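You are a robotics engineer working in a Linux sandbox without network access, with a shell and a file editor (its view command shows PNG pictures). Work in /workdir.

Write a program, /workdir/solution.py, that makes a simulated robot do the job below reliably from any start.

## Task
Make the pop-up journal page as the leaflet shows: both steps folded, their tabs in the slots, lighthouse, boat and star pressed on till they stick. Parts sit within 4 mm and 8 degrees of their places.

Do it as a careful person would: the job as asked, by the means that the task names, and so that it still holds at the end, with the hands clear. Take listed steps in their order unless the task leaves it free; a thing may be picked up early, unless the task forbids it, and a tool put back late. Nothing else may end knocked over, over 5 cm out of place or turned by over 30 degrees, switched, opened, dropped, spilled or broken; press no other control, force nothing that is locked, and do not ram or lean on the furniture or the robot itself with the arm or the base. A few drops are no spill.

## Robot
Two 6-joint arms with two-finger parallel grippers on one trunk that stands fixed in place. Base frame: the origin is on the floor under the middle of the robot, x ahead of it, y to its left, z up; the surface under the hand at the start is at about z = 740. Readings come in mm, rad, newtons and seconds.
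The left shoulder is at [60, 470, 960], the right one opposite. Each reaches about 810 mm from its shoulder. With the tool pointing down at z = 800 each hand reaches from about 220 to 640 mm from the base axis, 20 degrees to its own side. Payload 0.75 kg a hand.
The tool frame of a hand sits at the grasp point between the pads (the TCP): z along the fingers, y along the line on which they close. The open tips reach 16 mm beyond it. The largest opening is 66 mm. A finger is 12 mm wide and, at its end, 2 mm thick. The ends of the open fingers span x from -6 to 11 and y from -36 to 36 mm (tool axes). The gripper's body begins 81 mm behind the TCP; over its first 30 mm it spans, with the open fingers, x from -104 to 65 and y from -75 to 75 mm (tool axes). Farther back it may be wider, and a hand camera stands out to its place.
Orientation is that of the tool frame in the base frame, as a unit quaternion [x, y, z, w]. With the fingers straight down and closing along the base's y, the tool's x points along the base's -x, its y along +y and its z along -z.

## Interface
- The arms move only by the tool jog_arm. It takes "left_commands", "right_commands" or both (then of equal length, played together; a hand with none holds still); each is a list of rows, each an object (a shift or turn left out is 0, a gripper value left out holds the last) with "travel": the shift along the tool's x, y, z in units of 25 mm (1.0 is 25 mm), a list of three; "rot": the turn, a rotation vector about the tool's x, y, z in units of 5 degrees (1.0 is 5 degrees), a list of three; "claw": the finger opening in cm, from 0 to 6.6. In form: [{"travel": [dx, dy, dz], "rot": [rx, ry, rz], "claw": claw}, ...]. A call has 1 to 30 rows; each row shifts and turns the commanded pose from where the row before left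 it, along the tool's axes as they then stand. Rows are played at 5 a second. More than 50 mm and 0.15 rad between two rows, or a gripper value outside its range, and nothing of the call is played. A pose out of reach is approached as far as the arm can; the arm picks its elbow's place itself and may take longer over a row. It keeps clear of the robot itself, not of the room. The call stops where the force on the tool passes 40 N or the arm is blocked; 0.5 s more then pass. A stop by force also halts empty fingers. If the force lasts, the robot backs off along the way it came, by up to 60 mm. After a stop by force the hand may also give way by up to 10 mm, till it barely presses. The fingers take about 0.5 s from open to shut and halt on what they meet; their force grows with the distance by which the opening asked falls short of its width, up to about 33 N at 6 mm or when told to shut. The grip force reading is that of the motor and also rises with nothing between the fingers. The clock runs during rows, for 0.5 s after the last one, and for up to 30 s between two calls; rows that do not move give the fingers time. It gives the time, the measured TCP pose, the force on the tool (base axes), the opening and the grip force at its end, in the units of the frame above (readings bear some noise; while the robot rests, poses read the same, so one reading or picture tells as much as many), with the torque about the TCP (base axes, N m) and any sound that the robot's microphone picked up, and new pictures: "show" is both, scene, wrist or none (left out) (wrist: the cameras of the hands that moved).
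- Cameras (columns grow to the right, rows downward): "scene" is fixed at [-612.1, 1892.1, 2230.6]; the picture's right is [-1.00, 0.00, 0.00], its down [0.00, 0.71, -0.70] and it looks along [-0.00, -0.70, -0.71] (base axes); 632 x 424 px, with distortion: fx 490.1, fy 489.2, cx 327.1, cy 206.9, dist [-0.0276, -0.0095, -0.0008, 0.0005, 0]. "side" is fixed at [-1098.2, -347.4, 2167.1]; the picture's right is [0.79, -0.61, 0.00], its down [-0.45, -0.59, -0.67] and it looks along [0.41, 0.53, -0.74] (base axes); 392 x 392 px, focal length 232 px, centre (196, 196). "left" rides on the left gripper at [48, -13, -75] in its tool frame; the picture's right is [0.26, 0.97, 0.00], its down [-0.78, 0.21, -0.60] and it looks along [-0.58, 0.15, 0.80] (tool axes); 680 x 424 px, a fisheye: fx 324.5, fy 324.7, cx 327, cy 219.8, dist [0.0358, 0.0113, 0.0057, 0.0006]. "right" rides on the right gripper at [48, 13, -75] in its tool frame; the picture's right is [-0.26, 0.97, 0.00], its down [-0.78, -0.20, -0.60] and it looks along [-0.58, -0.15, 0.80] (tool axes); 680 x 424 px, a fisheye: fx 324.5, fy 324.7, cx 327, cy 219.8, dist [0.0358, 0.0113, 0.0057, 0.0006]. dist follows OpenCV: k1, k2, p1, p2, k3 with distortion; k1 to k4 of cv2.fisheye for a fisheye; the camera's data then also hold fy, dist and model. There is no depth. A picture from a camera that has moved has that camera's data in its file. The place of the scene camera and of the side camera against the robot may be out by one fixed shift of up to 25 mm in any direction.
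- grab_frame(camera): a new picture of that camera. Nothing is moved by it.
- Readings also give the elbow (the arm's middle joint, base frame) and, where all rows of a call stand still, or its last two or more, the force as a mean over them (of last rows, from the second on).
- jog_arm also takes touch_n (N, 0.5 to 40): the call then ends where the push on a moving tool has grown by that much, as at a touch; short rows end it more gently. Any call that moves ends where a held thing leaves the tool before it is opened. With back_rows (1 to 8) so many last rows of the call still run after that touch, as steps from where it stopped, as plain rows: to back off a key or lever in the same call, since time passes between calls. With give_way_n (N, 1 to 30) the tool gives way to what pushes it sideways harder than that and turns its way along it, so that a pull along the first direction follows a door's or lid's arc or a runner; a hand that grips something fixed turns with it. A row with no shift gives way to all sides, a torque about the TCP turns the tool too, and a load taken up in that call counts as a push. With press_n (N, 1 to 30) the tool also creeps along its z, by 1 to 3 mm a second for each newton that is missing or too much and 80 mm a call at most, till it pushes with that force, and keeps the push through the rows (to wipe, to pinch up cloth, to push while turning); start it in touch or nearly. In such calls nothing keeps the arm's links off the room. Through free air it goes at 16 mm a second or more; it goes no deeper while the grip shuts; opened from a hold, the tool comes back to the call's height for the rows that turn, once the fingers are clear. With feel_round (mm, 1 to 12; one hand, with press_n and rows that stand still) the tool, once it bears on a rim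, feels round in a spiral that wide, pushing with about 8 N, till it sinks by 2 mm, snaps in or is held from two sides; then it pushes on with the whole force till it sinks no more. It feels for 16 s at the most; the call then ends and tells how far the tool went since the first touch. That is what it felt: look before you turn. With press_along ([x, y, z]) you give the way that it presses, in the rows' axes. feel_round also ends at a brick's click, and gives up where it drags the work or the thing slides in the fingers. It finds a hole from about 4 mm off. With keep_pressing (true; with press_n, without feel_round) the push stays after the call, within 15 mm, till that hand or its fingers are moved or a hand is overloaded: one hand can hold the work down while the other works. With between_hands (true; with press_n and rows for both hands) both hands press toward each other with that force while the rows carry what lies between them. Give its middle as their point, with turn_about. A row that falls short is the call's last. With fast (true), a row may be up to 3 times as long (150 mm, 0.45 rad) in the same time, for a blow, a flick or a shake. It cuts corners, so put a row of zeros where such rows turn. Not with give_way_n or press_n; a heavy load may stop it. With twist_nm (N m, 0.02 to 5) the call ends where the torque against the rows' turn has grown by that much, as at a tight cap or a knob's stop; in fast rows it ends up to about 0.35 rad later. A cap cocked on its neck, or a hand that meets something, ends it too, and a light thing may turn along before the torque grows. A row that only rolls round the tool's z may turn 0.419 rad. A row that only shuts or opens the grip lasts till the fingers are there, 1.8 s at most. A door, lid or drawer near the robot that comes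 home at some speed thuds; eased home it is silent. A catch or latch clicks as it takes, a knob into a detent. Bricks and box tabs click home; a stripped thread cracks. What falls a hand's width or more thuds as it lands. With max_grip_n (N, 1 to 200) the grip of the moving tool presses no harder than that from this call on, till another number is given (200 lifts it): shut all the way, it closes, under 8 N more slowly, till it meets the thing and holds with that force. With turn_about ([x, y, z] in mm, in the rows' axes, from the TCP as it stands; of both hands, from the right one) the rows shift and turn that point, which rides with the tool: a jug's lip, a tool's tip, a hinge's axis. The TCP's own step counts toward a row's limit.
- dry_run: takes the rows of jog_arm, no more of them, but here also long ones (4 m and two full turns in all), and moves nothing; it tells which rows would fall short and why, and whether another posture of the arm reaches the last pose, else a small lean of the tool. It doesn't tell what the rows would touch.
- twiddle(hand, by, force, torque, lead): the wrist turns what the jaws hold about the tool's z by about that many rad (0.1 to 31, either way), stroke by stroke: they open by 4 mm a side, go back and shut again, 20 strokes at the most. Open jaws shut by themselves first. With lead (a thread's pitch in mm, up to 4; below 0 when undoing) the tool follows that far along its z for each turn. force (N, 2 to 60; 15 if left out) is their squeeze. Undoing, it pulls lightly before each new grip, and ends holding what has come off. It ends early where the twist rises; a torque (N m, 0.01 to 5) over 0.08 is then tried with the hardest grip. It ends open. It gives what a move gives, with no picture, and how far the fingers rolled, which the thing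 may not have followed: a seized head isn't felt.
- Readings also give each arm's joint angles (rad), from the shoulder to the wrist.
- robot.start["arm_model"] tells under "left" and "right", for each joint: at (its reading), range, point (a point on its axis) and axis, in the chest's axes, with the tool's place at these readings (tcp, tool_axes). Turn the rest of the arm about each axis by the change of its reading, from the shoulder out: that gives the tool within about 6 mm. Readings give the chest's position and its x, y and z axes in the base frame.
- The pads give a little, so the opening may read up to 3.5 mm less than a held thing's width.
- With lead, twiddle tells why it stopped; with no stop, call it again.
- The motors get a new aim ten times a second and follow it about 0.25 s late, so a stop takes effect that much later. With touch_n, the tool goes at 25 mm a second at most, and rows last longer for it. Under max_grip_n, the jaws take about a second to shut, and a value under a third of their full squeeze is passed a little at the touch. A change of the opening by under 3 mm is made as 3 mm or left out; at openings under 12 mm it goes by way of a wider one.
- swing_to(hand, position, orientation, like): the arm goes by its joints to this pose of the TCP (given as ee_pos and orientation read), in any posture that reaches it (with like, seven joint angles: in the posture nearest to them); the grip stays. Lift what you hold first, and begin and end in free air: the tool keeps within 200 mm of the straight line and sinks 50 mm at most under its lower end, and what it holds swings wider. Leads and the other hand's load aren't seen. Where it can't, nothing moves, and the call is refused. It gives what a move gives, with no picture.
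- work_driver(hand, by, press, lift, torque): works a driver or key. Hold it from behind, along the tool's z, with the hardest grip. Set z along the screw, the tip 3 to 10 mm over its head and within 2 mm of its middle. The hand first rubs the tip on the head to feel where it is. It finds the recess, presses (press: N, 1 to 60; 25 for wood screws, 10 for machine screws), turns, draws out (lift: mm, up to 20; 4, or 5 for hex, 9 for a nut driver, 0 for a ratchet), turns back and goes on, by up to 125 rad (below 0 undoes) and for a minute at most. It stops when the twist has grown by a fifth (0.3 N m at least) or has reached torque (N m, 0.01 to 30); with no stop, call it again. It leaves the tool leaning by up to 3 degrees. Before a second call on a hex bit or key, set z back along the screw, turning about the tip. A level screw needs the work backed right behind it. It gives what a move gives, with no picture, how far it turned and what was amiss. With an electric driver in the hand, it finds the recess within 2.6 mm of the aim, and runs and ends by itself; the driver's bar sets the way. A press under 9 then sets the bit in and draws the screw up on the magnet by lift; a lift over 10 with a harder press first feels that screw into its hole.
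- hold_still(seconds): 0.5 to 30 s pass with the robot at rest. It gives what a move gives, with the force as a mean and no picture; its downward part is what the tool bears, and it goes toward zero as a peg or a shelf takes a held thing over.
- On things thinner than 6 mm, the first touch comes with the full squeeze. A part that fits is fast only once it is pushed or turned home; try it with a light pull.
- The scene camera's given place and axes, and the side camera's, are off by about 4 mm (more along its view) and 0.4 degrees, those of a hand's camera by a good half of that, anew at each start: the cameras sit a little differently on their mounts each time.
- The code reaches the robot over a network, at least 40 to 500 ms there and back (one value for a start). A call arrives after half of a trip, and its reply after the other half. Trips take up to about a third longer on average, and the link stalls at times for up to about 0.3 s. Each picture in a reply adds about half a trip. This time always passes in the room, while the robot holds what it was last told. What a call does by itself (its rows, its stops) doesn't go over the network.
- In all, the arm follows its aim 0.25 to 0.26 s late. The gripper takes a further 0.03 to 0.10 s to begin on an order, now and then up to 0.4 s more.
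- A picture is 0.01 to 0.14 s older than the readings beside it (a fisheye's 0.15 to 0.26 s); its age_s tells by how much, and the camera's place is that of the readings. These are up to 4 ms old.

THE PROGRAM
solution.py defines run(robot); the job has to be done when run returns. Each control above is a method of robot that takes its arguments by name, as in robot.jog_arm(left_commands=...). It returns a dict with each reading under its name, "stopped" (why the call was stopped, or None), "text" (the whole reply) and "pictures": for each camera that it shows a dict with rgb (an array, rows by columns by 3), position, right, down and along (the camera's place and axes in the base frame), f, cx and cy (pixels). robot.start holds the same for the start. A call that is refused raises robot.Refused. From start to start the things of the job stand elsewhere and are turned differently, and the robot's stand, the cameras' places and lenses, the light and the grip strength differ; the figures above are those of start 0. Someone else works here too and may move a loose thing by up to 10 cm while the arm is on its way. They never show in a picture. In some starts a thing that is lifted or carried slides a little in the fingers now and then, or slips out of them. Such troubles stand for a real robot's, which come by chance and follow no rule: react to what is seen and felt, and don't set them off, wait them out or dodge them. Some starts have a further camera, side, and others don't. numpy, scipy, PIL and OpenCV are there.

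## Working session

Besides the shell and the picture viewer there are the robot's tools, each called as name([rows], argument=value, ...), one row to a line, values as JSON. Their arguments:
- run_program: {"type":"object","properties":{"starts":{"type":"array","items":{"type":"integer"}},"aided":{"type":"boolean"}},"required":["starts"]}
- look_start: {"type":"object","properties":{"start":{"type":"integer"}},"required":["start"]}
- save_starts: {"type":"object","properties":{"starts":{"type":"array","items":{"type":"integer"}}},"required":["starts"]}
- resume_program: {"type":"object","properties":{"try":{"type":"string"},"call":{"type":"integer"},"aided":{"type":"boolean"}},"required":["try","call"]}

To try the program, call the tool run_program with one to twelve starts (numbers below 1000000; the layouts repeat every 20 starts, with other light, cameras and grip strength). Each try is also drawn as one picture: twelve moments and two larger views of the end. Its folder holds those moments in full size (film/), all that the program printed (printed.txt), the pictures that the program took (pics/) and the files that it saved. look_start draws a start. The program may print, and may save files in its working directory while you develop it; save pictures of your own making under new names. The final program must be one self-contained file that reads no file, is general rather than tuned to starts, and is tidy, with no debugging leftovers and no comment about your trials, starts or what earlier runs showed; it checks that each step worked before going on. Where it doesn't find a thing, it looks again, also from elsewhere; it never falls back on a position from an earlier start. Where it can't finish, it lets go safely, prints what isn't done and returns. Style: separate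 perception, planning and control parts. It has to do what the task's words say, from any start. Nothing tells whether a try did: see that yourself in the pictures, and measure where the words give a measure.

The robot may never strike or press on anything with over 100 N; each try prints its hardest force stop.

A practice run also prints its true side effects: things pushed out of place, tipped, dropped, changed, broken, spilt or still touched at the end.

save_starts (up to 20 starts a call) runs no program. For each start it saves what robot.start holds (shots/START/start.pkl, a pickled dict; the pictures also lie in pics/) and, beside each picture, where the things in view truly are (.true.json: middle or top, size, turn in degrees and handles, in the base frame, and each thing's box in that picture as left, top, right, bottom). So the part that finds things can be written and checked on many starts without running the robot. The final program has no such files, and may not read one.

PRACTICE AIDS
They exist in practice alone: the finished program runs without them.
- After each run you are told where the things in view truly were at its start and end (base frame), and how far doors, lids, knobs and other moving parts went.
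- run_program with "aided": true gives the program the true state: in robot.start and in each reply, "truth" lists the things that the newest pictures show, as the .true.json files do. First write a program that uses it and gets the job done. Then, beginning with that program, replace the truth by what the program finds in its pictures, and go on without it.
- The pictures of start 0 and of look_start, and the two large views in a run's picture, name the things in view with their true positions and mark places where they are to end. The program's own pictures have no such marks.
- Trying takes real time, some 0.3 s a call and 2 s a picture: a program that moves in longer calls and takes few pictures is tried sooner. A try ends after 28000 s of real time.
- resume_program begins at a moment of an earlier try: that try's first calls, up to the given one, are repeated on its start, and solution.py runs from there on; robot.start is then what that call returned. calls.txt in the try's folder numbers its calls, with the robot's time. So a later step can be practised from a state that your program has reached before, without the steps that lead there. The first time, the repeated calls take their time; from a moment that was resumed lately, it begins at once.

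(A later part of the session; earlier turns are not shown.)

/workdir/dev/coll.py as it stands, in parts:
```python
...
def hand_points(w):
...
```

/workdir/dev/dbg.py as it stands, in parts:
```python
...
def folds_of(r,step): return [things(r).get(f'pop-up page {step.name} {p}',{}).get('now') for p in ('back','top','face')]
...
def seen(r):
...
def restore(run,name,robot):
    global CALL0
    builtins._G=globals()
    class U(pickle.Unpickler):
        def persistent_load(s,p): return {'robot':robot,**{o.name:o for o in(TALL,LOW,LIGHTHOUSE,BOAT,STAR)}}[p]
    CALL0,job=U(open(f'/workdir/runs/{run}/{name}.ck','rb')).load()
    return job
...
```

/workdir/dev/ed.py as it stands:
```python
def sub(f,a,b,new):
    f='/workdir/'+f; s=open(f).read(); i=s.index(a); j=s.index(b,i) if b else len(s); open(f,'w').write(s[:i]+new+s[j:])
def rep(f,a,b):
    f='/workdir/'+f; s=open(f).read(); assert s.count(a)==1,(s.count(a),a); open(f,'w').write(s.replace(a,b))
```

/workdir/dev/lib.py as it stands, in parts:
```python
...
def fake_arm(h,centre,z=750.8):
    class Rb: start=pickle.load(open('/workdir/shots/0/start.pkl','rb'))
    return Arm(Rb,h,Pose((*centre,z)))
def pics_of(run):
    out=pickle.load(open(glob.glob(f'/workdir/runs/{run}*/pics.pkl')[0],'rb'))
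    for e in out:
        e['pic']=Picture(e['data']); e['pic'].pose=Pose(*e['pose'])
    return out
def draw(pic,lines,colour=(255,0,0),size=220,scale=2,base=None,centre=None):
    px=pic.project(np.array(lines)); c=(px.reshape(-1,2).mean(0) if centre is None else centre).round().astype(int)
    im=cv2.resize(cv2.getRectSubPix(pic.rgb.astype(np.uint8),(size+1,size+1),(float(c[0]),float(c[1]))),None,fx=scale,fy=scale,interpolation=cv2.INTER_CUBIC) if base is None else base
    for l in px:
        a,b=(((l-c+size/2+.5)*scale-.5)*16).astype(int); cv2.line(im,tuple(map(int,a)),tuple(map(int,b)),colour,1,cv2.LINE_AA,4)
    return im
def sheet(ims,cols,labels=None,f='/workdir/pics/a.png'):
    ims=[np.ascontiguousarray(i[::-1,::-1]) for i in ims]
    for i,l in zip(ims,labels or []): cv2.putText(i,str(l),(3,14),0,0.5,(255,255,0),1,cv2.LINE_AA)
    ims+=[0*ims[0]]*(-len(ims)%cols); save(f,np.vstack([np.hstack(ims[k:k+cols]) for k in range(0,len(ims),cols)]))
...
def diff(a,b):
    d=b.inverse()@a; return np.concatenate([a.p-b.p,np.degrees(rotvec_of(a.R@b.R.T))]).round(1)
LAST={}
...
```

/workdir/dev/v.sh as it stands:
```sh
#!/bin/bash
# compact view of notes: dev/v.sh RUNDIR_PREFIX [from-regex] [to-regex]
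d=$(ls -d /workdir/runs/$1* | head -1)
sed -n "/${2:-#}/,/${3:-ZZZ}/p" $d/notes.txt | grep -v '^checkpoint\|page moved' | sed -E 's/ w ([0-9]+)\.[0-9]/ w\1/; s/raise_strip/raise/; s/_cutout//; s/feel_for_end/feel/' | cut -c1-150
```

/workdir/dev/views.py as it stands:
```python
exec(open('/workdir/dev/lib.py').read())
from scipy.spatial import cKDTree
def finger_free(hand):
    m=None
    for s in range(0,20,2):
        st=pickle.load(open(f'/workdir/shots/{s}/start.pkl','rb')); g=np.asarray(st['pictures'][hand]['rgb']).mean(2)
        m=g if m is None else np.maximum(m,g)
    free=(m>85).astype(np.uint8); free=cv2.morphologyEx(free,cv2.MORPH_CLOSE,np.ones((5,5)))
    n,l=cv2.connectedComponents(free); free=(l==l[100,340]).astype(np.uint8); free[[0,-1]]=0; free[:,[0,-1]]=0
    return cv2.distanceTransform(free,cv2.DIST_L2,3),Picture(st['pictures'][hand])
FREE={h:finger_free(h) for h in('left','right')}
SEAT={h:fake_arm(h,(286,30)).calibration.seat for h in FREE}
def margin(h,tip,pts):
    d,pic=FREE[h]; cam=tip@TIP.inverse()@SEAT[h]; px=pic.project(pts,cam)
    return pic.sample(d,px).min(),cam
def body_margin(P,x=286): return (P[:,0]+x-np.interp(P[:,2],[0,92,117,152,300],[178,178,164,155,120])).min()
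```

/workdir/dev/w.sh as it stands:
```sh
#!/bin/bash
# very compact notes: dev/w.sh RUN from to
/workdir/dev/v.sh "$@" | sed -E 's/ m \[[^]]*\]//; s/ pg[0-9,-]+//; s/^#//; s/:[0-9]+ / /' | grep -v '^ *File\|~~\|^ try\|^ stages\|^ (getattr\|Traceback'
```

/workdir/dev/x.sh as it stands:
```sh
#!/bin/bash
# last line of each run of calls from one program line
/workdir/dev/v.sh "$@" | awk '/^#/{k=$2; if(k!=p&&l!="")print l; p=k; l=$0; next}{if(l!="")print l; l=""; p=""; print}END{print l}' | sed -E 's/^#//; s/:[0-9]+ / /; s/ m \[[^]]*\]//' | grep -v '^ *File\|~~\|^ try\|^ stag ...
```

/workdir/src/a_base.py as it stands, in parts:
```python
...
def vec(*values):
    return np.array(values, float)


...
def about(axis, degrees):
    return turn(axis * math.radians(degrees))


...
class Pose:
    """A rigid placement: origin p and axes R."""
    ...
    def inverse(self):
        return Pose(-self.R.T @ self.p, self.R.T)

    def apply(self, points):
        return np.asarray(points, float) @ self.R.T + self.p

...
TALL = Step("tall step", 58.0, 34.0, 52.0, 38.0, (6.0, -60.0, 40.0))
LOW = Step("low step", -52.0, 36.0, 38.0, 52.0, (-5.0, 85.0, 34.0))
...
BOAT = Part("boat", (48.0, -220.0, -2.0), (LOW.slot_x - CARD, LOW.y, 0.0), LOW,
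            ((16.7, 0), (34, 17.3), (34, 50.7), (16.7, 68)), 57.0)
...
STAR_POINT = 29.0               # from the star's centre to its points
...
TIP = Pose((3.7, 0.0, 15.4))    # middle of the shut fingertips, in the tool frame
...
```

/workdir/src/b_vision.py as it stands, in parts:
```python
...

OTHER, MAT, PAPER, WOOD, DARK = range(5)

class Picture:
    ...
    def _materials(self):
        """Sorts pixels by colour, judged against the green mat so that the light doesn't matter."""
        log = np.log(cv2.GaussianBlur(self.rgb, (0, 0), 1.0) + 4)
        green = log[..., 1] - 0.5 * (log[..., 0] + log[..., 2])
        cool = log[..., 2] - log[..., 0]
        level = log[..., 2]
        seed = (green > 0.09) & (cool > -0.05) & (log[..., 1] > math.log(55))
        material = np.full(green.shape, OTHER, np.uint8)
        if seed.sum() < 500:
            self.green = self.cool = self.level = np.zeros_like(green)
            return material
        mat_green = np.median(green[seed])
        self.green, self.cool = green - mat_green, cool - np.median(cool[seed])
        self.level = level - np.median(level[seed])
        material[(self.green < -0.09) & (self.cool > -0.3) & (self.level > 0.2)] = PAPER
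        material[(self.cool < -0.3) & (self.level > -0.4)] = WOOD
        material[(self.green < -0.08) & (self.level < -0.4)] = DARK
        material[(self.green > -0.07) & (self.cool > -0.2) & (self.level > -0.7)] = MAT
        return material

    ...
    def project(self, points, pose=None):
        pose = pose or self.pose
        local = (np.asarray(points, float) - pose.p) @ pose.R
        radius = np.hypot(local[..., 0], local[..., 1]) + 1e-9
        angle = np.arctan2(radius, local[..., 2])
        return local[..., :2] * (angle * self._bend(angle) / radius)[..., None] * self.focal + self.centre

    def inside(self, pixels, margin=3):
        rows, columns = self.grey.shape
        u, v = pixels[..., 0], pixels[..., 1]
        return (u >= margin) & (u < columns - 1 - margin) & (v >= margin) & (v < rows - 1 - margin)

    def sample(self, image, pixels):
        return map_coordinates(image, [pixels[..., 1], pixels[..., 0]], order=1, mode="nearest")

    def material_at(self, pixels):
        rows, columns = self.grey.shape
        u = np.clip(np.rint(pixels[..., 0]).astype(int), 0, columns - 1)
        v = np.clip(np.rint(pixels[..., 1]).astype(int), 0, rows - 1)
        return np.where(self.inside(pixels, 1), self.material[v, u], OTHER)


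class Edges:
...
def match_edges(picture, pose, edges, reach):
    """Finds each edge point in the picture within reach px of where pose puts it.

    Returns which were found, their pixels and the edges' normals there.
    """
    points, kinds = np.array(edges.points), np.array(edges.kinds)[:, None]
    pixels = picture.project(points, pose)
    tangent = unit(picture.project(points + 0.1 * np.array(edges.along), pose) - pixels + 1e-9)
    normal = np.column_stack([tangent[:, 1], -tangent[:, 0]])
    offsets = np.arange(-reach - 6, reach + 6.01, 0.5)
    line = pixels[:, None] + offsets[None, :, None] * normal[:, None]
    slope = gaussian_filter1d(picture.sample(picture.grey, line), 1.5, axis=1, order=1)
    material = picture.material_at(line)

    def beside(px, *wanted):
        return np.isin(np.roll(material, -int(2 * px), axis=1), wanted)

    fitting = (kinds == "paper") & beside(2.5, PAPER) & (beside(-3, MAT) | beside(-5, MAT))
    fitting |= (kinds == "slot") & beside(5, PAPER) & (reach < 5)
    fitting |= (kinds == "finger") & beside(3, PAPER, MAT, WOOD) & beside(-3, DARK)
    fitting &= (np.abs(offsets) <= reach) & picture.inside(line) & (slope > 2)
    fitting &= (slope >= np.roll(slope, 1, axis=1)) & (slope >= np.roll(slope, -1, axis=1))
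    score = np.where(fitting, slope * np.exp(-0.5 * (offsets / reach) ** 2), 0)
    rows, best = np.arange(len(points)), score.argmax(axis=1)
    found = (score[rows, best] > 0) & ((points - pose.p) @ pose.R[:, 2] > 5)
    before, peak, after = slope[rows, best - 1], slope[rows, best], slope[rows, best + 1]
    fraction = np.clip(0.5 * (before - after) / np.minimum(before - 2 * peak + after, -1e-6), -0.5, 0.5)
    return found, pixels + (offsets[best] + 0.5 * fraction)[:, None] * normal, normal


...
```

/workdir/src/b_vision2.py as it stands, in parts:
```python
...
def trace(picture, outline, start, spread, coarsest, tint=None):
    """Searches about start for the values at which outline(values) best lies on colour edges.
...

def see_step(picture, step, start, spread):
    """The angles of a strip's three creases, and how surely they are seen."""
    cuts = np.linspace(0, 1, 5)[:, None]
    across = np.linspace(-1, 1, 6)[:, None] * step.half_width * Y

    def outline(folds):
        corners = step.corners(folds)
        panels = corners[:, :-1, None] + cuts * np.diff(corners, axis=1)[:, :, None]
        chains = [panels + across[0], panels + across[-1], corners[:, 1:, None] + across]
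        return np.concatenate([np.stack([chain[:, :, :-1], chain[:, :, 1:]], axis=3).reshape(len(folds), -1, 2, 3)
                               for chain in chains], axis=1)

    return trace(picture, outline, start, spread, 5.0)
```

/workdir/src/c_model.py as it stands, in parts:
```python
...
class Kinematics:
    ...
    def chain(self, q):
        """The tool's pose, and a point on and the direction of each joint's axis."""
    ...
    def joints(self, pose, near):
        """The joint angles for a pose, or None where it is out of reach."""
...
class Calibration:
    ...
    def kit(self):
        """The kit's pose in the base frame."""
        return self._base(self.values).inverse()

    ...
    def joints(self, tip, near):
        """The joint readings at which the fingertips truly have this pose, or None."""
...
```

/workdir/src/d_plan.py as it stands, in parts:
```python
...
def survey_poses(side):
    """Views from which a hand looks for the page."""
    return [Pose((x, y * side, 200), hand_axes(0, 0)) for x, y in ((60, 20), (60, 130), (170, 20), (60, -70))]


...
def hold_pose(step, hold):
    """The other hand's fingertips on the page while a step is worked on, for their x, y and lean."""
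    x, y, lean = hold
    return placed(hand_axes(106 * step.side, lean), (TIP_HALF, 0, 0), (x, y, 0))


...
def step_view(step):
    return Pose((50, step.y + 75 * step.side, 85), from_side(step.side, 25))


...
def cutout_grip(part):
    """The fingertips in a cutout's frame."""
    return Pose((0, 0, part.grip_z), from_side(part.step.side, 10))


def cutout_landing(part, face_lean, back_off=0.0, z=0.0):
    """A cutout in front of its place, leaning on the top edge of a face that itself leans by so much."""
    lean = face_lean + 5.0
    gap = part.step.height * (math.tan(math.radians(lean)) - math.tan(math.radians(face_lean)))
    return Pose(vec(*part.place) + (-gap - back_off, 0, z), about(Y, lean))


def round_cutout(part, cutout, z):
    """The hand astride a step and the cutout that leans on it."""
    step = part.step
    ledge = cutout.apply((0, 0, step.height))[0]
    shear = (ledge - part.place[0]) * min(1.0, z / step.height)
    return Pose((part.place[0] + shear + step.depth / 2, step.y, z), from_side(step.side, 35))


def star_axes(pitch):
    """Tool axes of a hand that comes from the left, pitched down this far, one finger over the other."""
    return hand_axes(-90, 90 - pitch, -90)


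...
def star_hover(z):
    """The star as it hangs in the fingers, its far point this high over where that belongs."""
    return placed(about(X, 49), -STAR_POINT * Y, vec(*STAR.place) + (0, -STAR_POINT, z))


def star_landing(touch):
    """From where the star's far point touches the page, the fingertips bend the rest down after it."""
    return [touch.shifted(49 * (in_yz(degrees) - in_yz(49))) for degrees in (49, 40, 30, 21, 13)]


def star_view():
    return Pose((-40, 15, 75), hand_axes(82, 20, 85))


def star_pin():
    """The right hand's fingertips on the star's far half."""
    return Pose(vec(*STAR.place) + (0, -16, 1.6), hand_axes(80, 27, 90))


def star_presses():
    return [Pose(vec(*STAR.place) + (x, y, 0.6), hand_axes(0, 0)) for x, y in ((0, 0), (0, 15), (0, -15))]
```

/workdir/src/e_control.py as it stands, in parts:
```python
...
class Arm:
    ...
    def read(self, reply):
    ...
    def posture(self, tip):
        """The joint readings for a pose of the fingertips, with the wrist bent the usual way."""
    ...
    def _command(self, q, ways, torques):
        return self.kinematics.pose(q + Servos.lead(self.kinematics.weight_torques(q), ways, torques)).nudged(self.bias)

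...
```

View /workdir/pics/a.png

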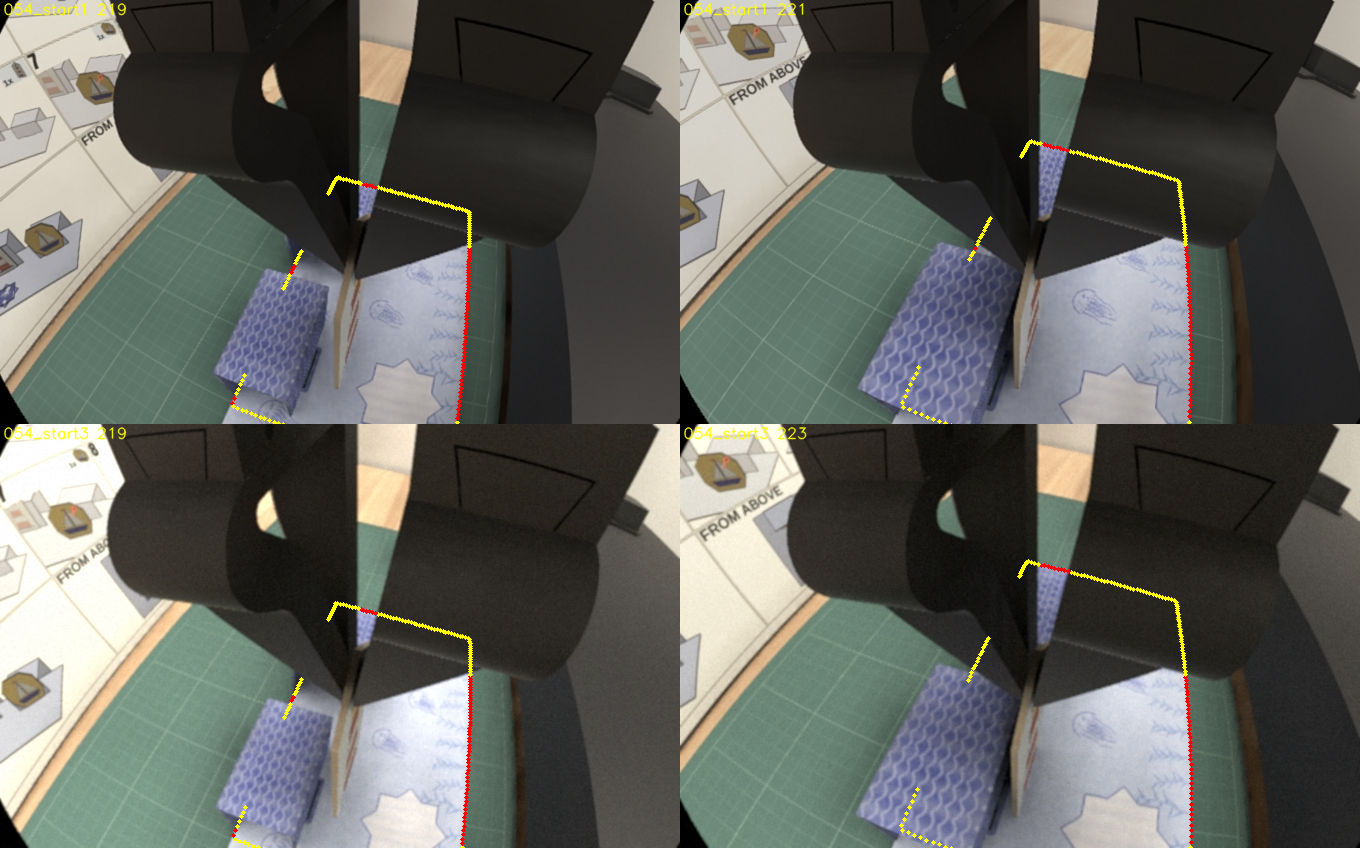

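```bash
cd /workdir && dev/x.sh 054_start1 | tail -8 | cut -c1-120; echo; dev/x.sh 054_start6 'crease.low' | cut -c1-120; echo; for s in 1 3 4 6; do dev/x.sh 054_start$s | grep -E 'push_over|^[0-9]+ [lr] .*tab' | awk '/push_over/{l=$0;next}{print l; print}' | uniq | cut -c1-100; done; tail -12 runs/054_start2/notes.txt | cut -c1-150 | head -3;  head -c 1500 runs/054_start9/notes.txt | cut -c1-110
```

```text
292 hold l [-26 88 3] w0 pg279,32,5 [13.9 -54.1 0.8] yaw 1.0 tilt 79 [82 97 84]
 self.hold(step, (-25, -92 * step.side, 41))
 arm.follow([arm.goal] * 3, push=(0, 0, -HOLD_FORCE))
 self.play(commands + commands[-1:], openings, **options)
 raise Trouble(f"the {self.hand} arm was stopped: {reason}")
<run_path>.Trouble: the left arm was stopped: row 2 (row 2: the arm would meet the robot's body; short by 5.0 mm and 0.0



134 push_over r [117 -62 129] w0 pg304,-20,0 [34 58 24] tab [81.7 107.6]
135 push_over r [118 -62 19] w0 pg304,-20,0 [34 64 24] tab [72.1 104.8]
136 push_over r [79 -63 34] w0 pg304,-20,0 [83 59 24] tab [-3.9 78.3]
137 push_over r [113 -61 26] w0 pg304,-20,0 [83 59 24] tab [-5 77.3]
138 push_over r [124 -62 126] w66 pg304,-20,0 [83 59 24] tab [-5 77.3]
142 push_over r [49 -127 85] w66 pg304,-20,0 [83 59 24] tab [-4.9 77.4]
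145 tuck_in r [52 -62 89] w66 pg304,-20,0 [83 59 24] tab [-4.9 77.4]
152 tuck_in r [42 -61 15] w66 pg304,-20,0 [81 110 33] tab [-3.5 0.7]
153 tuck_in r [39 -62 17] w62 pg303,-20,0 [86 99 52] tab [-0.8 0.4]
154 tuck_in r [43 -62 16] w62 pg303,-20,0 [80 106 47] tab [1.1 0.5]
164 tuck_in r [55 -60 7] w56 pg304,-20,0 [72 142 -26] tab [-0.3 0.9]
165 tuck_in r [54 -61 6] w65 pg304,-20,0 [73 141 -27] tab [-0.7 1 ]
166 tuck_in r [52 -65 92] w66 pg304,-20,0 [73 85 -2] tab [-3.2 70.2]
170 r [49 -126 87] w66 pg304,-20,0 [73 85 -2] tab [-3.2 70.2]
 if f[2]<75: raise Trouble('not latched')
 ^^^^^^^^^^^^^^^^^^^^^^^^^^^^
<run_path>.Trouble: not latched



76 push_over l [49 133 83] w65 pg253,33,1 [68 51 31] tab [24.9 106.6]
97 l [50 134 84] w65 pg253,33,1 [91 87 92] tab [30.9 -0.9]
157 push_over r [51 -128 85] w65 pg273,31,0 [80 59 26] tab [0.2 81.1]
182 r [50 -127 84] w66 pg274,31,0 [82 97 84] tab [18.9 -1.5]
76 push_over l [50 132 84] w65 pg252,33,1 [69 52 30] tab [23.1 106.3]
97 l [50 134 84] w65 pg253,33,1 [90 88 91] tab [31.1 -1.1]
160 push_over r [51 -127 86] w65 pg269,29,2 [82 59 28] tab [-3 77.5]
181 r [50 -128 84] w65 pg269,28,1 [88 91 90] tab [18.2 -1 ]
77 push_over l [49 134 85] w66 pg252,32,1 [70 52 28] tab [22.8 107.5]
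98 l [49 134 84] w66 pg252,32,1 [91 88 91] tab [31.4 -1.2]
158 push_over r [50 -127 85] w66 pg263,28,1 [82 59 27] tab [-3.5 77.2]
179 r [49 -127 84] w65 pg264,28,1 [88 91 88] tab [17.3 -1.1]
75 push_over l [50 132 84] w66 pg303,-19,0 [70 51 28] tab [22.5 107.5]
94 l [50 134 85] w66 pg303,-19,1 [87 91 89] tab [32.2 -1 ]
142 push_over r [49 -127 85] w66 pg304,-20,0 [83 59 24] tab [-4.9 77.4]
170 r [49 -126 87] w66 pg304,-20,0 [73 85 -2] tab [-3.2 70.2]
 arm.find_fingers(self.survey(arm))
 ~~~~~~~~~~~^^^^^
 File "solution.py", line 1178, in survey
#3 calibrate:65 l [30 331 251] m [0.1 0.5 1.2] w 66.0 pg252,-70,0
#4 survey:56 r [59 -17 203] m [-1.3 3.4 3.5] w 66.0 pg252,-70,0
#5 survey:57 r [59 -16 204] m [-1.2 3.5 3.5] w 66.0 pg252,-70,0
 look 227 page moved [-15.9 15.8 2.5] [-0.5] fit off [-0 0.1 -0 ] [-0 -0 -0]
#6 calibrate:69 r [21 -59 118] m [0.9 1.5 -2.2] w 66.0 pg252,-70,0
#7 calibrate:70 r [20 -59 118] m [0.5 0.9 -2 ] w 66.0 pg252,-70,0
#8 calibrate:70 r [20 -59 118] m [0.5 1 -1.9] w 66.0 pg252,-70,0
 look 237 page moved [1 -1.2 2 ] [-0.2] fit off [-0.1 -0 -0 ] [0 -0 -0]
#9 calibrate:69 r [101 -92 100] m [1.2 -2 -0.5] w 66.0 pg252,-70,0
#10 calibrate:70 r [101 -92 100] m [1.1 -2.1 -0.4] w 66.0 pg252,-70,0
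 look 251 page moved [-0.8 -3.2 0.8] [-0.3] fit off [0 -0 -0.1] [0 -0 -0]
#11 calibrate:69 r [172 -80 60] m [2.3 0.3 -0.5] w 66.0 pg252,-70,0
#12 calibrate:70 r [172 -80 60] m [2.5 0.3 -0.4] w 66.0 pg252,-70,0
 look 206 page moved [1.3 -0 -0.4] [0] fit off [0 0.1 -0.1] [0.1 -0 0 ]
#13 calibrate:74 r [169 -80 167] m [-0.9 0 1.6] w 66.0 pg252,-70,0
#14 calibrate:74 r [31 -332 250] m [1.3 -2 0.5] w 66.0 pg252,-70,0
~~~~^^^^^^^
 File "solution.py", line 1589, in body
 stages(job,ALL)
 ~~~~~~^^^^^^^^^
 File "solution.py", line 1564, in stages
 (getattr(job,f) if hasattr(job,f) else lambda *a: globals()[f](job,*a))(*arg); checkpoint(n,job)
 ~~~~~~~~~~~~~~~~~~~~~~~~~~~~~~~~~~~~~~~~~~~~~~~~~~~~~~~~~~~~~~~~~~~~~~~^^^^^^
 File "solution.py", line 1189, in calibrate
 arm.find_fingers(self.survey(arm))
 ~~~~~~~~~~~^^^^^
 F
```

```bash
cd /workdir && for s in 1 3 4 6; do echo == $s; dev/w.sh 054_start$s 'crease.low' 'tuck_in.low' >/dev/null; grep 'tuck_in:.* r ' runs/054_start$s/notes.txt | sed -E 's/ m \[[^]]*\]//; s/ pg[0-9,-]+//; s/^#//; s/tuck_in:[0-9]+ r //' | tail -n +5 | cut -c1-80 | head -19; done
```

```text
== 1
161 [50 -61 53] w 65.6 [80 82 34] tab [-10 42.5]
162 [49 -61 39] w 65.6 [80 95 37] tab [-8.2 21.4]
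163 [49 -62 31] w 65.6 [80 102 37] tab [-5.9 11.5]
164 [46 -62 26] w 65.6 [80 104 37] tab [-4.6 7.7]
165 [44 -62 22] w 65.9 [80 105 39] tab [-3.3 4.8]
166 [43 -63 18] w 65.9 [81 106 40] tab [-2.1 1.2]
167 [42 -62 16] w 66.0 [81 106 41] tab [-1.8 0.6]
168 [42 -63 22] w 58.0 [89 91 74] tab [7.5 0.2]
169 [45 -62 20] w 58.1 [84 95 74] tab [10.4 0.2]
170 [45 -61 19] w 58.4 [84 96 73] tab [10.6 0.2]
171 [45 -60 18] w 58.5 [83 96 73] tab [10.6 0.2]
172 [45 -60 18] w 58.5 [83 96 73] tab [10.8 0.1]
173 [45 -59 17] w 58.6 [83 96 73] tab [11 0.1]
176 [47 -59 8] w 56.2 [82 97 84] tab [18.9 -1.5]
177 [49 -60 7] w 66.0 [82 97 84] tab [18.9 -1.5]
178 [47 -64 96] w 66.0 [82 97 84] tab [18.9 -1.5]
== 3
164 [49 -61 54] w 65.9 [82 79 35] tab [-11.2 43.1]
165 [48 -62 38] w 65.9 [82 94 36] tab [-9.4 20.1]
166 [47 -62 30] w 65.9 [82 100 37] tab [-6.9 10.4]
167 [46 -63 25] w 65.9 [82 103 37] tab [-5.3 6.2]
168 [43 -63 22] w 65.9 [82 103 40] tab [-4.3 5.1]
169 [42 -62 17] w 65.9 [82 105 43] tab [-1.6 0.8]
170 [42 -62 15] w 65.9 [82 105 43] tab [-1.5 0.6]
173 [44 -62 22] w 54.5 [89 89 90] tab [16.7 0.4]
174 [44 -66 9] w 54.3 [88 91 90] tab [18.2 -1.2] click
175 [46 -62 10] w 57.5 [88 91 90] tab [18.2 -1.2]
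176 [45 -62 10] w 65.9 [88 91 90] tab [18.2 -1.2]
177 [46 -63 100] w 65.9 [88 91 90] tab [18.2 -1.1]
== 4
162 [48 -62 53] w 66.0 [82 79 36] tab [-11.1 42.7]
163 [48 -62 37] w 66.0 [82 94 38] tab [-8.9 18.8]
164 [47 -62 31] w 66.0 [82 100 38] tab [-6.8 10.9]
165 [45 -62 24] w 66.0 [82 103 39] tab [-4.7 5.8]
166 [43 -63 21] w 66.0 [82 103 42] tab [-3.2 4 ]
167 [42 -63 17] w 66.0 [83 104 43] tab [-2 1.3]
168 [42 -63 15] w 66.0 [83 104 43] tab [-1.7 0.5]
171 [44 -64 22] w 54.7 [88 89 89] tab [16.6 0.1]
172 [44 -63 12] w 54.7 [88 91 88] tab [17.3 -1.1] click
173 [44 -63 10] w 54.7 [88 91 88] tab [17.3 -1.1]
174 [44 -62 10] w 65.8 [88 91 88] tab [17.3 -1.1]
175 [46 -64 98] w 65.8 [88 91 88] tab [17.3 -1.1]
== 6
147 [49 -61 38] w 66.1 [83 94 32] tab [-11.5 20 ]
148 [47 -61 29] w 66.1 [83 102 32] tab [-8.7 9.4]
149 [47 -61 24] w 66.1 [83 106 32] tab [-6.2 3 ]
150 [42 -61 19] w 66.1 [83 105 35] tab [-5.7 3.3]
151 [41 -61 16] w 66.1 [83 105 38] tab [-3.5 0.5]
152 [42 -61 15] w 66.1 [81 110 33] tab [-3.5 0.7]
153 [39 -62 17] w 62.6 [86 99 52] tab [-0.8 0.4]
154 [43 -62 16] w 62.6 [80 106 47] tab [1.1 0.5]
155 [43 -62 16] w 62.6 [79 107 46] tab [1.2 0.6]
156 [44 -62 16] w 62.9 [78 108 45] tab [1.5 0.4]
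157 [45 -61 16] w 63.2 [77 110 43] tab [1.7 0.6]
158 [49 -61 14] w 64.7 [68 123 26] tab [1.9 0.8]
161 [55 -60 10] w 56.5 [70 139 -15] tab [-0.6 1 ]
162 [55 -60 10] w 56.5 [70 140 -17] tab [-0.4 1 ]
163 [55 -60 9] w 56.3 [71 140 -21] tab [-0.4 1.1]
164 [55 -60 7] w 56.3 [72 142 -26] tab [-0.3 0.9]
165 [54 -61 6] w 65.8 [73 141 -27] tab [-0.7 1 ]
166 [52 -65 92] w 66.1 [73 85 -2] tab [-3.2 70.2]
```

```bash
cd /workdir && for s in 1 4 6; do echo == $s; grep 'tuck_in:.* l ' runs/054_start$s/notes.txt | sed -E 's/ m \[[^]]*\]//; s/ pg[0-9,-]+//; s/^#//; s/tuck_in:[0-9]+ l //' | tail -n +5 | cut -c1-80 | awk 'NR<=9||/click/' ; done; cat > /tmp/u.py <<'E'
exec(open('/workdir/dev/lib.py').read())
for h,c in(('right',(352,30)),('left',(252,-70)),('left',(352,-20)),('right',(302,30))):
    a=fake_arm(h,c)
    for pose in survey_poses(a.side):
        seed=a.kinematics.rest.copy(); seed[[1,2,3,4]]=.5,1.2,0,1.3; seed[5]=0
        print(h,c,pose.p,a.posture(pose) is not None,a.calibration.joints(pose,seed))
E
python3 /tmp/u.py
```

```text
== 1
81 [63 68 52] w 65.7 [64 91 50] tab [9.9 39 ]
82 [62 68 42] w 65.7 [67 98 50] tab [10.4 25.3]
83 [46 69 35] w 65.7 [81 91 50] tab [1.1 20.4]
84 [41 69 28] w 65.7 [87 90 50] tab [-1.8 14.8]
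85 [38 69 21] w 65.7 [92 90 50] tab [-3.1 8.1]
86 [37 69 16] w 65.7 [97 90 50] tab [-3 1.9]
89 [50 70 30] w 40.8 [91 81 96] tab [29.5 3.1]
90 [50 70 20] w 40.8 [92 87 92] tab [31 -1.4] click
91 [51 68 19] w 40.8 [92 87 92] tab [31 -0.9]
== 4
82 [61 69 51] w 66.0 [68 94 41] tab [4.4 38.2]
83 [60 69 41] w 66.0 [71 102 41] tab [5.4 22.9]
84 [46 69 33] w 66.0 [85 95 41] tab [-3.3 15.5]
85 [39 69 26] w 66.0 [89 94 41] tab [-4.9 12.5]
86 [38 69 20] w 66.0 [93 95 41] tab [-5.2 6.2]
87 [37 69 15] w 66.0 [96 97 40] tab [-4.8 0.5]
90 [51 70 29] w 40.6 [90 84 94] tab [30.6 2.1]
91 [51 70 19] w 40.3 [91 88 91] tab [31.4 -1.2] click
92 [51 69 18] w 40.3 [91 88 91] tab [31.4 -1.2]
== 6
80 [61 67 52] w 66.1 [66 93 44] tab [6.3 39.9]
81 [61 67 42] w 66.1 [67 100 45] tab [8.3 26.7]
82 [48 69 33] w 66.1 [81 96 45] tab [0.7 17.2]
83 [42 69 27] w 66.1 [86 94 44] tab [-2.4 13.5]
84 [41 69 23] w 66.1 [89 95 44] tab [-2.3 8.6]
85 [40 69 16] w 66.1 [94 96 44] tab [-1.5 1 ]
86 [52 70 30] w 40.9 [89 83 95] tab [30.4 3.7]
87 [53 71 20] w 40.3 [87 91 89] tab [32.2 -1 ] click
88 [53 70 19] w 40.3 [87 91 89] tab [32.2 -1 ]
right (352, 30) [ 60. -20. 200.] False None
right (352, 30) [  60. -130.  200.] True [0.8  0.58 1.04 0.   1.53 0.8 ]
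right (352, 30) [170. -20. 200.] False None
right (352, 30) [ 60.  70. 200.] False None
left (252, -70) [ 60.  20. 200.] False None
left (252, -70) [ 60. 130. 200.] True [1.01 0.46 1.24 0.   1.45 1.01]
left (252, -70) [170.  20. 200.] False None
left (252, -70) [ 60. -70. 200.] False None
left (352, -20) [ 60.  20. 200.] False None
left (352, -20) [ 60. 130. 200.] True [0.79 0.55 1.09 0.   1.51 0.79]
left (352, -20) [170.  20. 200.] False None
left (352, -20) [ 60. -70. 200.] False None
right (302, 30) [ 60. -20. 200.] False [1.   0.97 0.3  0.   1.86 1.  ]
right (302, 30) [  60. -130.  200.] True [0.88 0.44 1.26 0.   1.44 0.88]
right (302, 30) [170. -20. 200.] False None
right (302, 30) [ 60.  70. 200.] False None
```

```bash
cd /workdir && tail -3 runs/054_start1/calls.txt | cut -c1-300; cat > /tmp/u.py <<'E'
exec(open('/workdir/dev/views.py').read())
class R: pass
RAIL=np.array([(x,y,-h) for x in(-42,25) for y in(-75,75) for h in(92,120)],float)
def bm(a,pose,push=0):
    q=a.posture(pose); tool,points,axes=a.kinematics.chain(q); tq=1e-3*np.cross(axes,tool.apply(TIP.p)-points)@vec(0,0,-push)
    t=a._command(q,0,tq)@TIP; P=t.apply(np.vstack(list(hand_points(0).values())))-(0,0,750.8); P2=t.apply(RAIL)-(0,0,750.8)
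    return round(body_margin(P,0)),round(body_margin(P2,0)),t.p.round()
for s in (1,3,4):
    j=restore(f'054_start{s}','room',R()); L,Rr=j.arms[1],j.arms[-1]
    print(s,L.calibration.kit().p,Rr.calibration.kit().p)
    print(' hold boat',bm(L,hold_pose(LOW,(-25,92,41)),18),'hold lh',bm(Rr,hold_pose(TALL,(-25,-92,41)),18))
    g=Pose((0, STAR_POINT - 8.6, 0), about(X, -49) @ star_axes(41))
    print(' star',bm(L,star_landing(star_hover(0)@g)[-1]),'pin',bm(Rr,star_pin(),15),'view',bm(Rr,star_view()),'press',bm(L,star_presses()[0],20))
    print(' boat',bm(Rr,cutout_landing(BOAT,4,10)@cutout_grip(BOAT)),'round',bm(Rr,round_cutout(BOAT,Pose(BOAT.place),19)))
E
python3 /tmp/u.py; grep -c . runs/054_start1/notes.txt; grep '^#29[0-9]' runs/054_start1/notes.txt | cut -c1-100
```

```text
290 538.0 s jog_arm
291 539.4 s jog_arm
292 540.4 s jog_arm
1 [267.32  29.26 753.11] [275.57  28.8  753.31]
 hold boat (-8, -8, array([239., 130., 741.])) hold lh (25, 27, array([265., -72., 747.]))
 star (-7, 31, array([234., 107., 769.])) pin (-3, 22, array([242.,  59., 746.])) view (24, 52, array([241.,  45., 845.])) press (-3, 33, array([237., 101., 744.]))
 boat (87, 87, array([297., -18., 826.])) round (83, 83, array([332., -18., 788.]))
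3 [287.48  30.03 752.88] [290.28  24.05 753.86]
 hold boat (22, 22, array([265., 129., 742.])) hold lh (20, 20, array([269., -74., 744.]))
 star (23, 64, array([263., 108., 770.])) pin (2, 30, array([250.,  64., 746.])) view (28, 60, array([247.,  52., 847.])) press (19, 53, array([257., 104., 742.]))
 boat (88, 88, array([301., -14., 826.])) round (82, 82, array([339., -21., 788.]))
4 [303.56  36.93 752.76] [289.6   30.82 752.71]
 hold boat (32, 32, array([274., 134., 744.])) hold lh (30, 30, array([276., -70., 744.]))
 star (34, 70, array([272., 113., 771.])) pin (10, 33, array([260.,  70., 748.])) view (37, 64, array([258.,  58., 850.])) press (28, 64, array([265., 107., 745.]))
 boat (96, 96, array([312., -10., 827.])) round (91, 91, array([347., -17., 789.]))
363
#290 hold:83 l [-26 88 11] m [0.4 -0.3 0.1] w 0.0 pg279,32,5 [13.9 -54.1 0.8] yaw 1.0 tilt 79 [82 97
#291 hold:85 l [-27 88 4] m [-0.9 -0.6 0.5] w 0.0 pg279,32,5 [13.9 -54.1 0.8] yaw 1.0 tilt 79 [82 97
#292 hold:86 l [-26 88 3] m [-0.5 -0.9 -0 ] w 0.0 pg279,32,5 [13.9 -54.1 0.8] yaw 1.0 tilt 79 [82 97
```

```bash
cd /workdir && cat > /tmp/u.py <<'E'
exec(open('/workdir/dev/lib.py').read())
np.set_printoptions(precision=2)
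ims=[]
for r in('054_start1','054_start3','054_start4','054_start6','053'):
    for e in pics_of(r):
        if e['n'] not in{'054_start1':(97,),'054_start3':(97,),'054_start4':(98,212),'054_start6':(94,),'053':(211,)}[r]: continue
        pic=e['pic']; g=lambda x0,x1,y0,y1,z: pic.project(np.stack(np.meshgrid(np.arange(x0,x1),np.arange(y0,y1),[z]),-1).reshape(-1,3))
        for name,px in(('top',g(40,66,50,88,52)),('page',g(-65,25,30,110,0))):
            px=px[pic.inside(px)]; px=px[pic.material_at(px)!=DARK]
            print(r,e['n'],name,*[np.percentile(pic.sample(v,px),(2,20,50,80,98)) for v in(pic.cool,pic.green,pic.level)])
        pal=np.array([(255,0,255),(0,160,0),(255,255,255),(200,150,50),(30,30,30)],np.uint8)[pic.material]
        pal[(pic.material==PAPER)&(pic.cool>0.13)]=(0,0,255)
        ims+=[cv2.resize(x,None,fx=.5,fy=.5,interpolation=cv2.INTER_AREA) for x in(pic.rgb.astype(np.uint8),pal)]
sheet(ims,4)
E
python3 /tmp/u.py
```

```text
054_start1 97 top [0.11 0.14 0.17 0.2  0.25] [-0.3  -0.28 -0.27 -0.26 -0.25] [0.43 0.49 0.54 0.59 0.63]
054_start1 97 page [-0.14 -0.12 -0.03 -0.02  0.03] [-0.2  -0.19 -0.19 -0.17 -0.17] [0.37 0.51 0.64 0.69 0.72]
054_start3 97 top [0.12 0.15 0.17 0.2  0.25] [-0.31 -0.29 -0.28 -0.27 -0.26] [0.37 0.43 0.48 0.53 0.57]
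054_start3 97 page [-0.14 -0.12 -0.02 -0.01  0.04] [-0.21 -0.19 -0.19 -0.17 -0.17] [0.29 0.5  0.64 0.72 0.75]
054_start4 98 top [0.1  0.13 0.16 0.19 0.25] [-0.3  -0.28 -0.27 -0.26 -0.25] [0.34 0.4  0.46 0.52 0.55]
054_start4 98 page [-0.17 -0.16 -0.06 -0.03  0.03] [-0.2  -0.19 -0.18 -0.16 -0.14] [0.38 0.49 0.59 0.62 0.62]
054_start4 212 top [0.1  0.14 0.17 0.22 0.31] [-0.33 -0.3  -0.28 -0.27 -0.25] [-0.01  0.12  0.23  0.31  0.39]
054_start4 212 page [-0.32 -0.17 -0.05 -0.03  0.02] [-0.21 -0.19 -0.19 -0.17 -0.15] [-0.18  0.23  0.47  0.55  0.58]
054_start6 94 top [0.1  0.13 0.16 0.2  0.27] [-0.3  -0.29 -0.27 -0.26 -0.25] [0.34 0.4  0.46 0.53 0.58]
054_start6 94 page [-0.21 -0.19 -0.08 -0.04 -0.  ] [-0.2  -0.19 -0.17 -0.17 -0.16] [0.51 0.65 0.71 0.72 0.72]
053 211 top [0.1  0.14 0.18 0.24 0.32] [-0.33 -0.31 -0.28 -0.27 -0.25] [0.1  0.16 0.21 0.25 0.31]
053 211 page [-0.16 -0.15 -0.03 -0.02  0.02] [-0.2  -0.19 -0.19 -0.17 -0.16] [0.26 0.41 0.61 0.68 0.72]
```

View /workdir/pics/a.png

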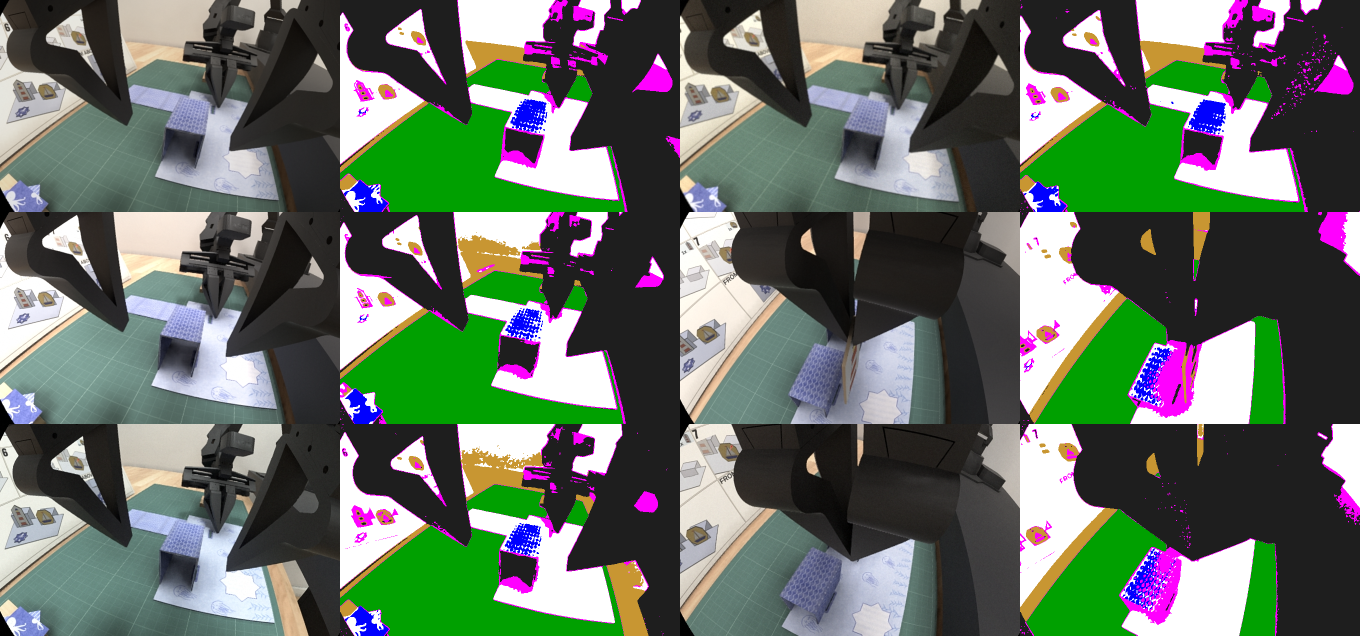

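```bash
cd /workdir && python3 - <<'E'
exec(open('dev/ed.py').read())
rep('src/b_vision.py',"OTHER, MAT, PAPER, WOOD, DARK = range(5)","OTHER, MAT, PAPER, WOOD, DARK, BLUE = range(6)")
rep('src/b_vision.py',"        material[(self.cool < -0.3) & (self.level > -0.4)] = WOOD\n","        material[(self.cool < -0.3) & (self.level > -0.4)] = WOOD\n        material[self.cool - self.green > 0.35] = BLUE\n")
rep('src/b_vision.py','''& beside(2.5, PAPER) & (beside(-3, MAT)''','''& beside(2.5, PAPER) & ~beside(5, BLUE) & (beside(-3, MAT)''')
sub('src/b_vision2.py','def see_step',None,'''def see_step(picture, step, start, spread):
    """The angles of a strip's three creases, and how surely they are seen."""
    cuts = np.linspace(0, 1, 5)[:, None]
    across = np.linspace(-1, 1, 6)[:, None] * step.half_width * step.side * Y

    def outline(headings):
        corners = step.corners(np.diff(headings, prepend=0))
        panels = corners[:, :-1, None] + cuts * np.diff(corners, axis=1)[:, :, None]
        chains = [panels + across[-1], panels[:, 1:2] + across[0], corners[:, 1:3, None] + across]
        return np.concatenate([np.stack([chain[:, :, :-1], chain[:, :, 1:]], axis=3).reshape(len(headings), -1, 2, 3)
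                               for chain in chains], axis=1)

    headings, share = trace(picture, outline, np.cumsum(start), spread, 5.0)
    return np.diff(headings, prepend=0), share
''')
E
cat > /tmp/u.py <<'E'
exec(open('/workdir/dev/lib.py').read())
np.set_printoptions(precision=0)
ims=[];lab=[]
for r in('054_start1','054_start3','054_start4','054_start6'):
    for e in pics_of(r):
        pic=e['pic']; st=TALL if e['hand']=='left' else LOW
        if np.linalg.norm(pic.pose.p-(step_view(st)@TIP.inverse()@fake_arm(e['hand'],(300,0)).calibration.seat).p)>25: continue
        t=folds_of(e,st)
        f1,s1=see_step(pic,st,(88,91,90),(5,1,5)); L1=LAST['lines']
        f2,s2=see_step(pic,st,(65,55,28),(15,15,18)); L2=LAST['lines']
        print(r[-1],e['n'],np.array(t),'latched',f1,round(s1,2),'open',f2,round(s2,2))
        if r[-1] in '16': ims.append(draw(pic,L2 if t[2]<60 else L1,size=220,scale=1.5)); lab.append(e['n'])
sheet(ims,4,lab)
E
python3 /tmp/u.py
```

```text
1 68 [44. 53. 26.] latched [91. 88. 94.] 0.08 open [45. 51. 27.] 0.78
1 76 [68. 51. 31.] latched [92. 87. 95.] 0.08 open [67. 50. 33.] 0.96
1 97 [91. 87. 92.] latched [92. 86. 91.] 0.87 open [ 91.  86. -75.] 0.77
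1 113 [90. 88. 93.] latched [91. 88. 91.] 0.87 open [ 90.  87. -27.] 0.71
1 157 [80. 59. 26.] latched [ 79. 100.  86.] 0.41 open [78. 31. 38.] 0.72
1 182 [82. 97. 84.] latched [82. 96. 83.] 0.96 open [81. 29. 57.] 0.76
1 202 [82. 97. 84.] latched [82. 97. 82.] 0.82 open [81. 32. 33.] 0.76
3 68 [45. 53. 25.] latched [100.  79.  89.] 0.34 open [47. 51. 26.] 0.75
3 76 [69. 52. 30.] latched [93. 85. 96.] 0.21 open [68. 51. 31.] 0.93
3 97 [90. 88. 91.] latched [91. 88. 89.] 0.87 open [ 90.  87. -74.] 0.77
3 114 [90. 89. 92.] latched [90. 89. 91.] 0.87 open [ 90.  89. -28.] 0.77
3 160 [82. 59. 28.] latched [80. 98. 88.] 0.41 open [81. 28. 42.] 0.76
3 181 [88. 91. 90.] latched [89. 90. 88.] 1.0 open [87. 19. 62.] 0.82
3 200 [88. 91. 91.] latched [88. 90. 90.] 1.0 open [87. 17. 66.] 0.84
4 69 [45. 56. 24.] latched [90. 89. 91.] 0.08 open [46. 53. 25.] 0.94
4 77 [70. 52. 28.] latched [94. 85. 92.] 0.12 open [69. 51. 29.] 0.96
4 98 [91. 88. 91.] latched [91. 87. 91.] 0.87 open [ 91.  87. -70.] 0.77
4 114 [90. 89. 92.] latched [91. 88. 92.] 0.87 open [ 90.  88. -40.] 0.77
4 158 [82. 59. 27.] latched [80. 99. 88.] 0.41 open [81. 28. 42.] 0.81
4 179 [88. 91. 88.] latched [88. 90. 87.] 1.0 open [87. 20. 59.] 0.84
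4 196 [88. 91. 90.] latched [88. 90. 89.] 1.0 open [87. 18. 46.] 0.84
6 67 [45. 56. 23.] latched [92. 86. 91.] 0.15 open [47. 52. 26.] 0.94
6 75 [70. 51. 28.] latched [91. 88. 93.] 0.15 open [69. 51. 29.] 0.93
6 94 [87. 91. 89.] latched [88. 90. 89.] 0.79 open [ 88.  91. -69.] 0.73
6 142 [83. 59. 24.] latched [83. 95. 83.] 0.42 open [82. 25. 46.] 0.84
6 170 [73. 85. -2.] latched [ 73. 106.  91.] 0.34 open [71. 41. 52.] 0.72
```

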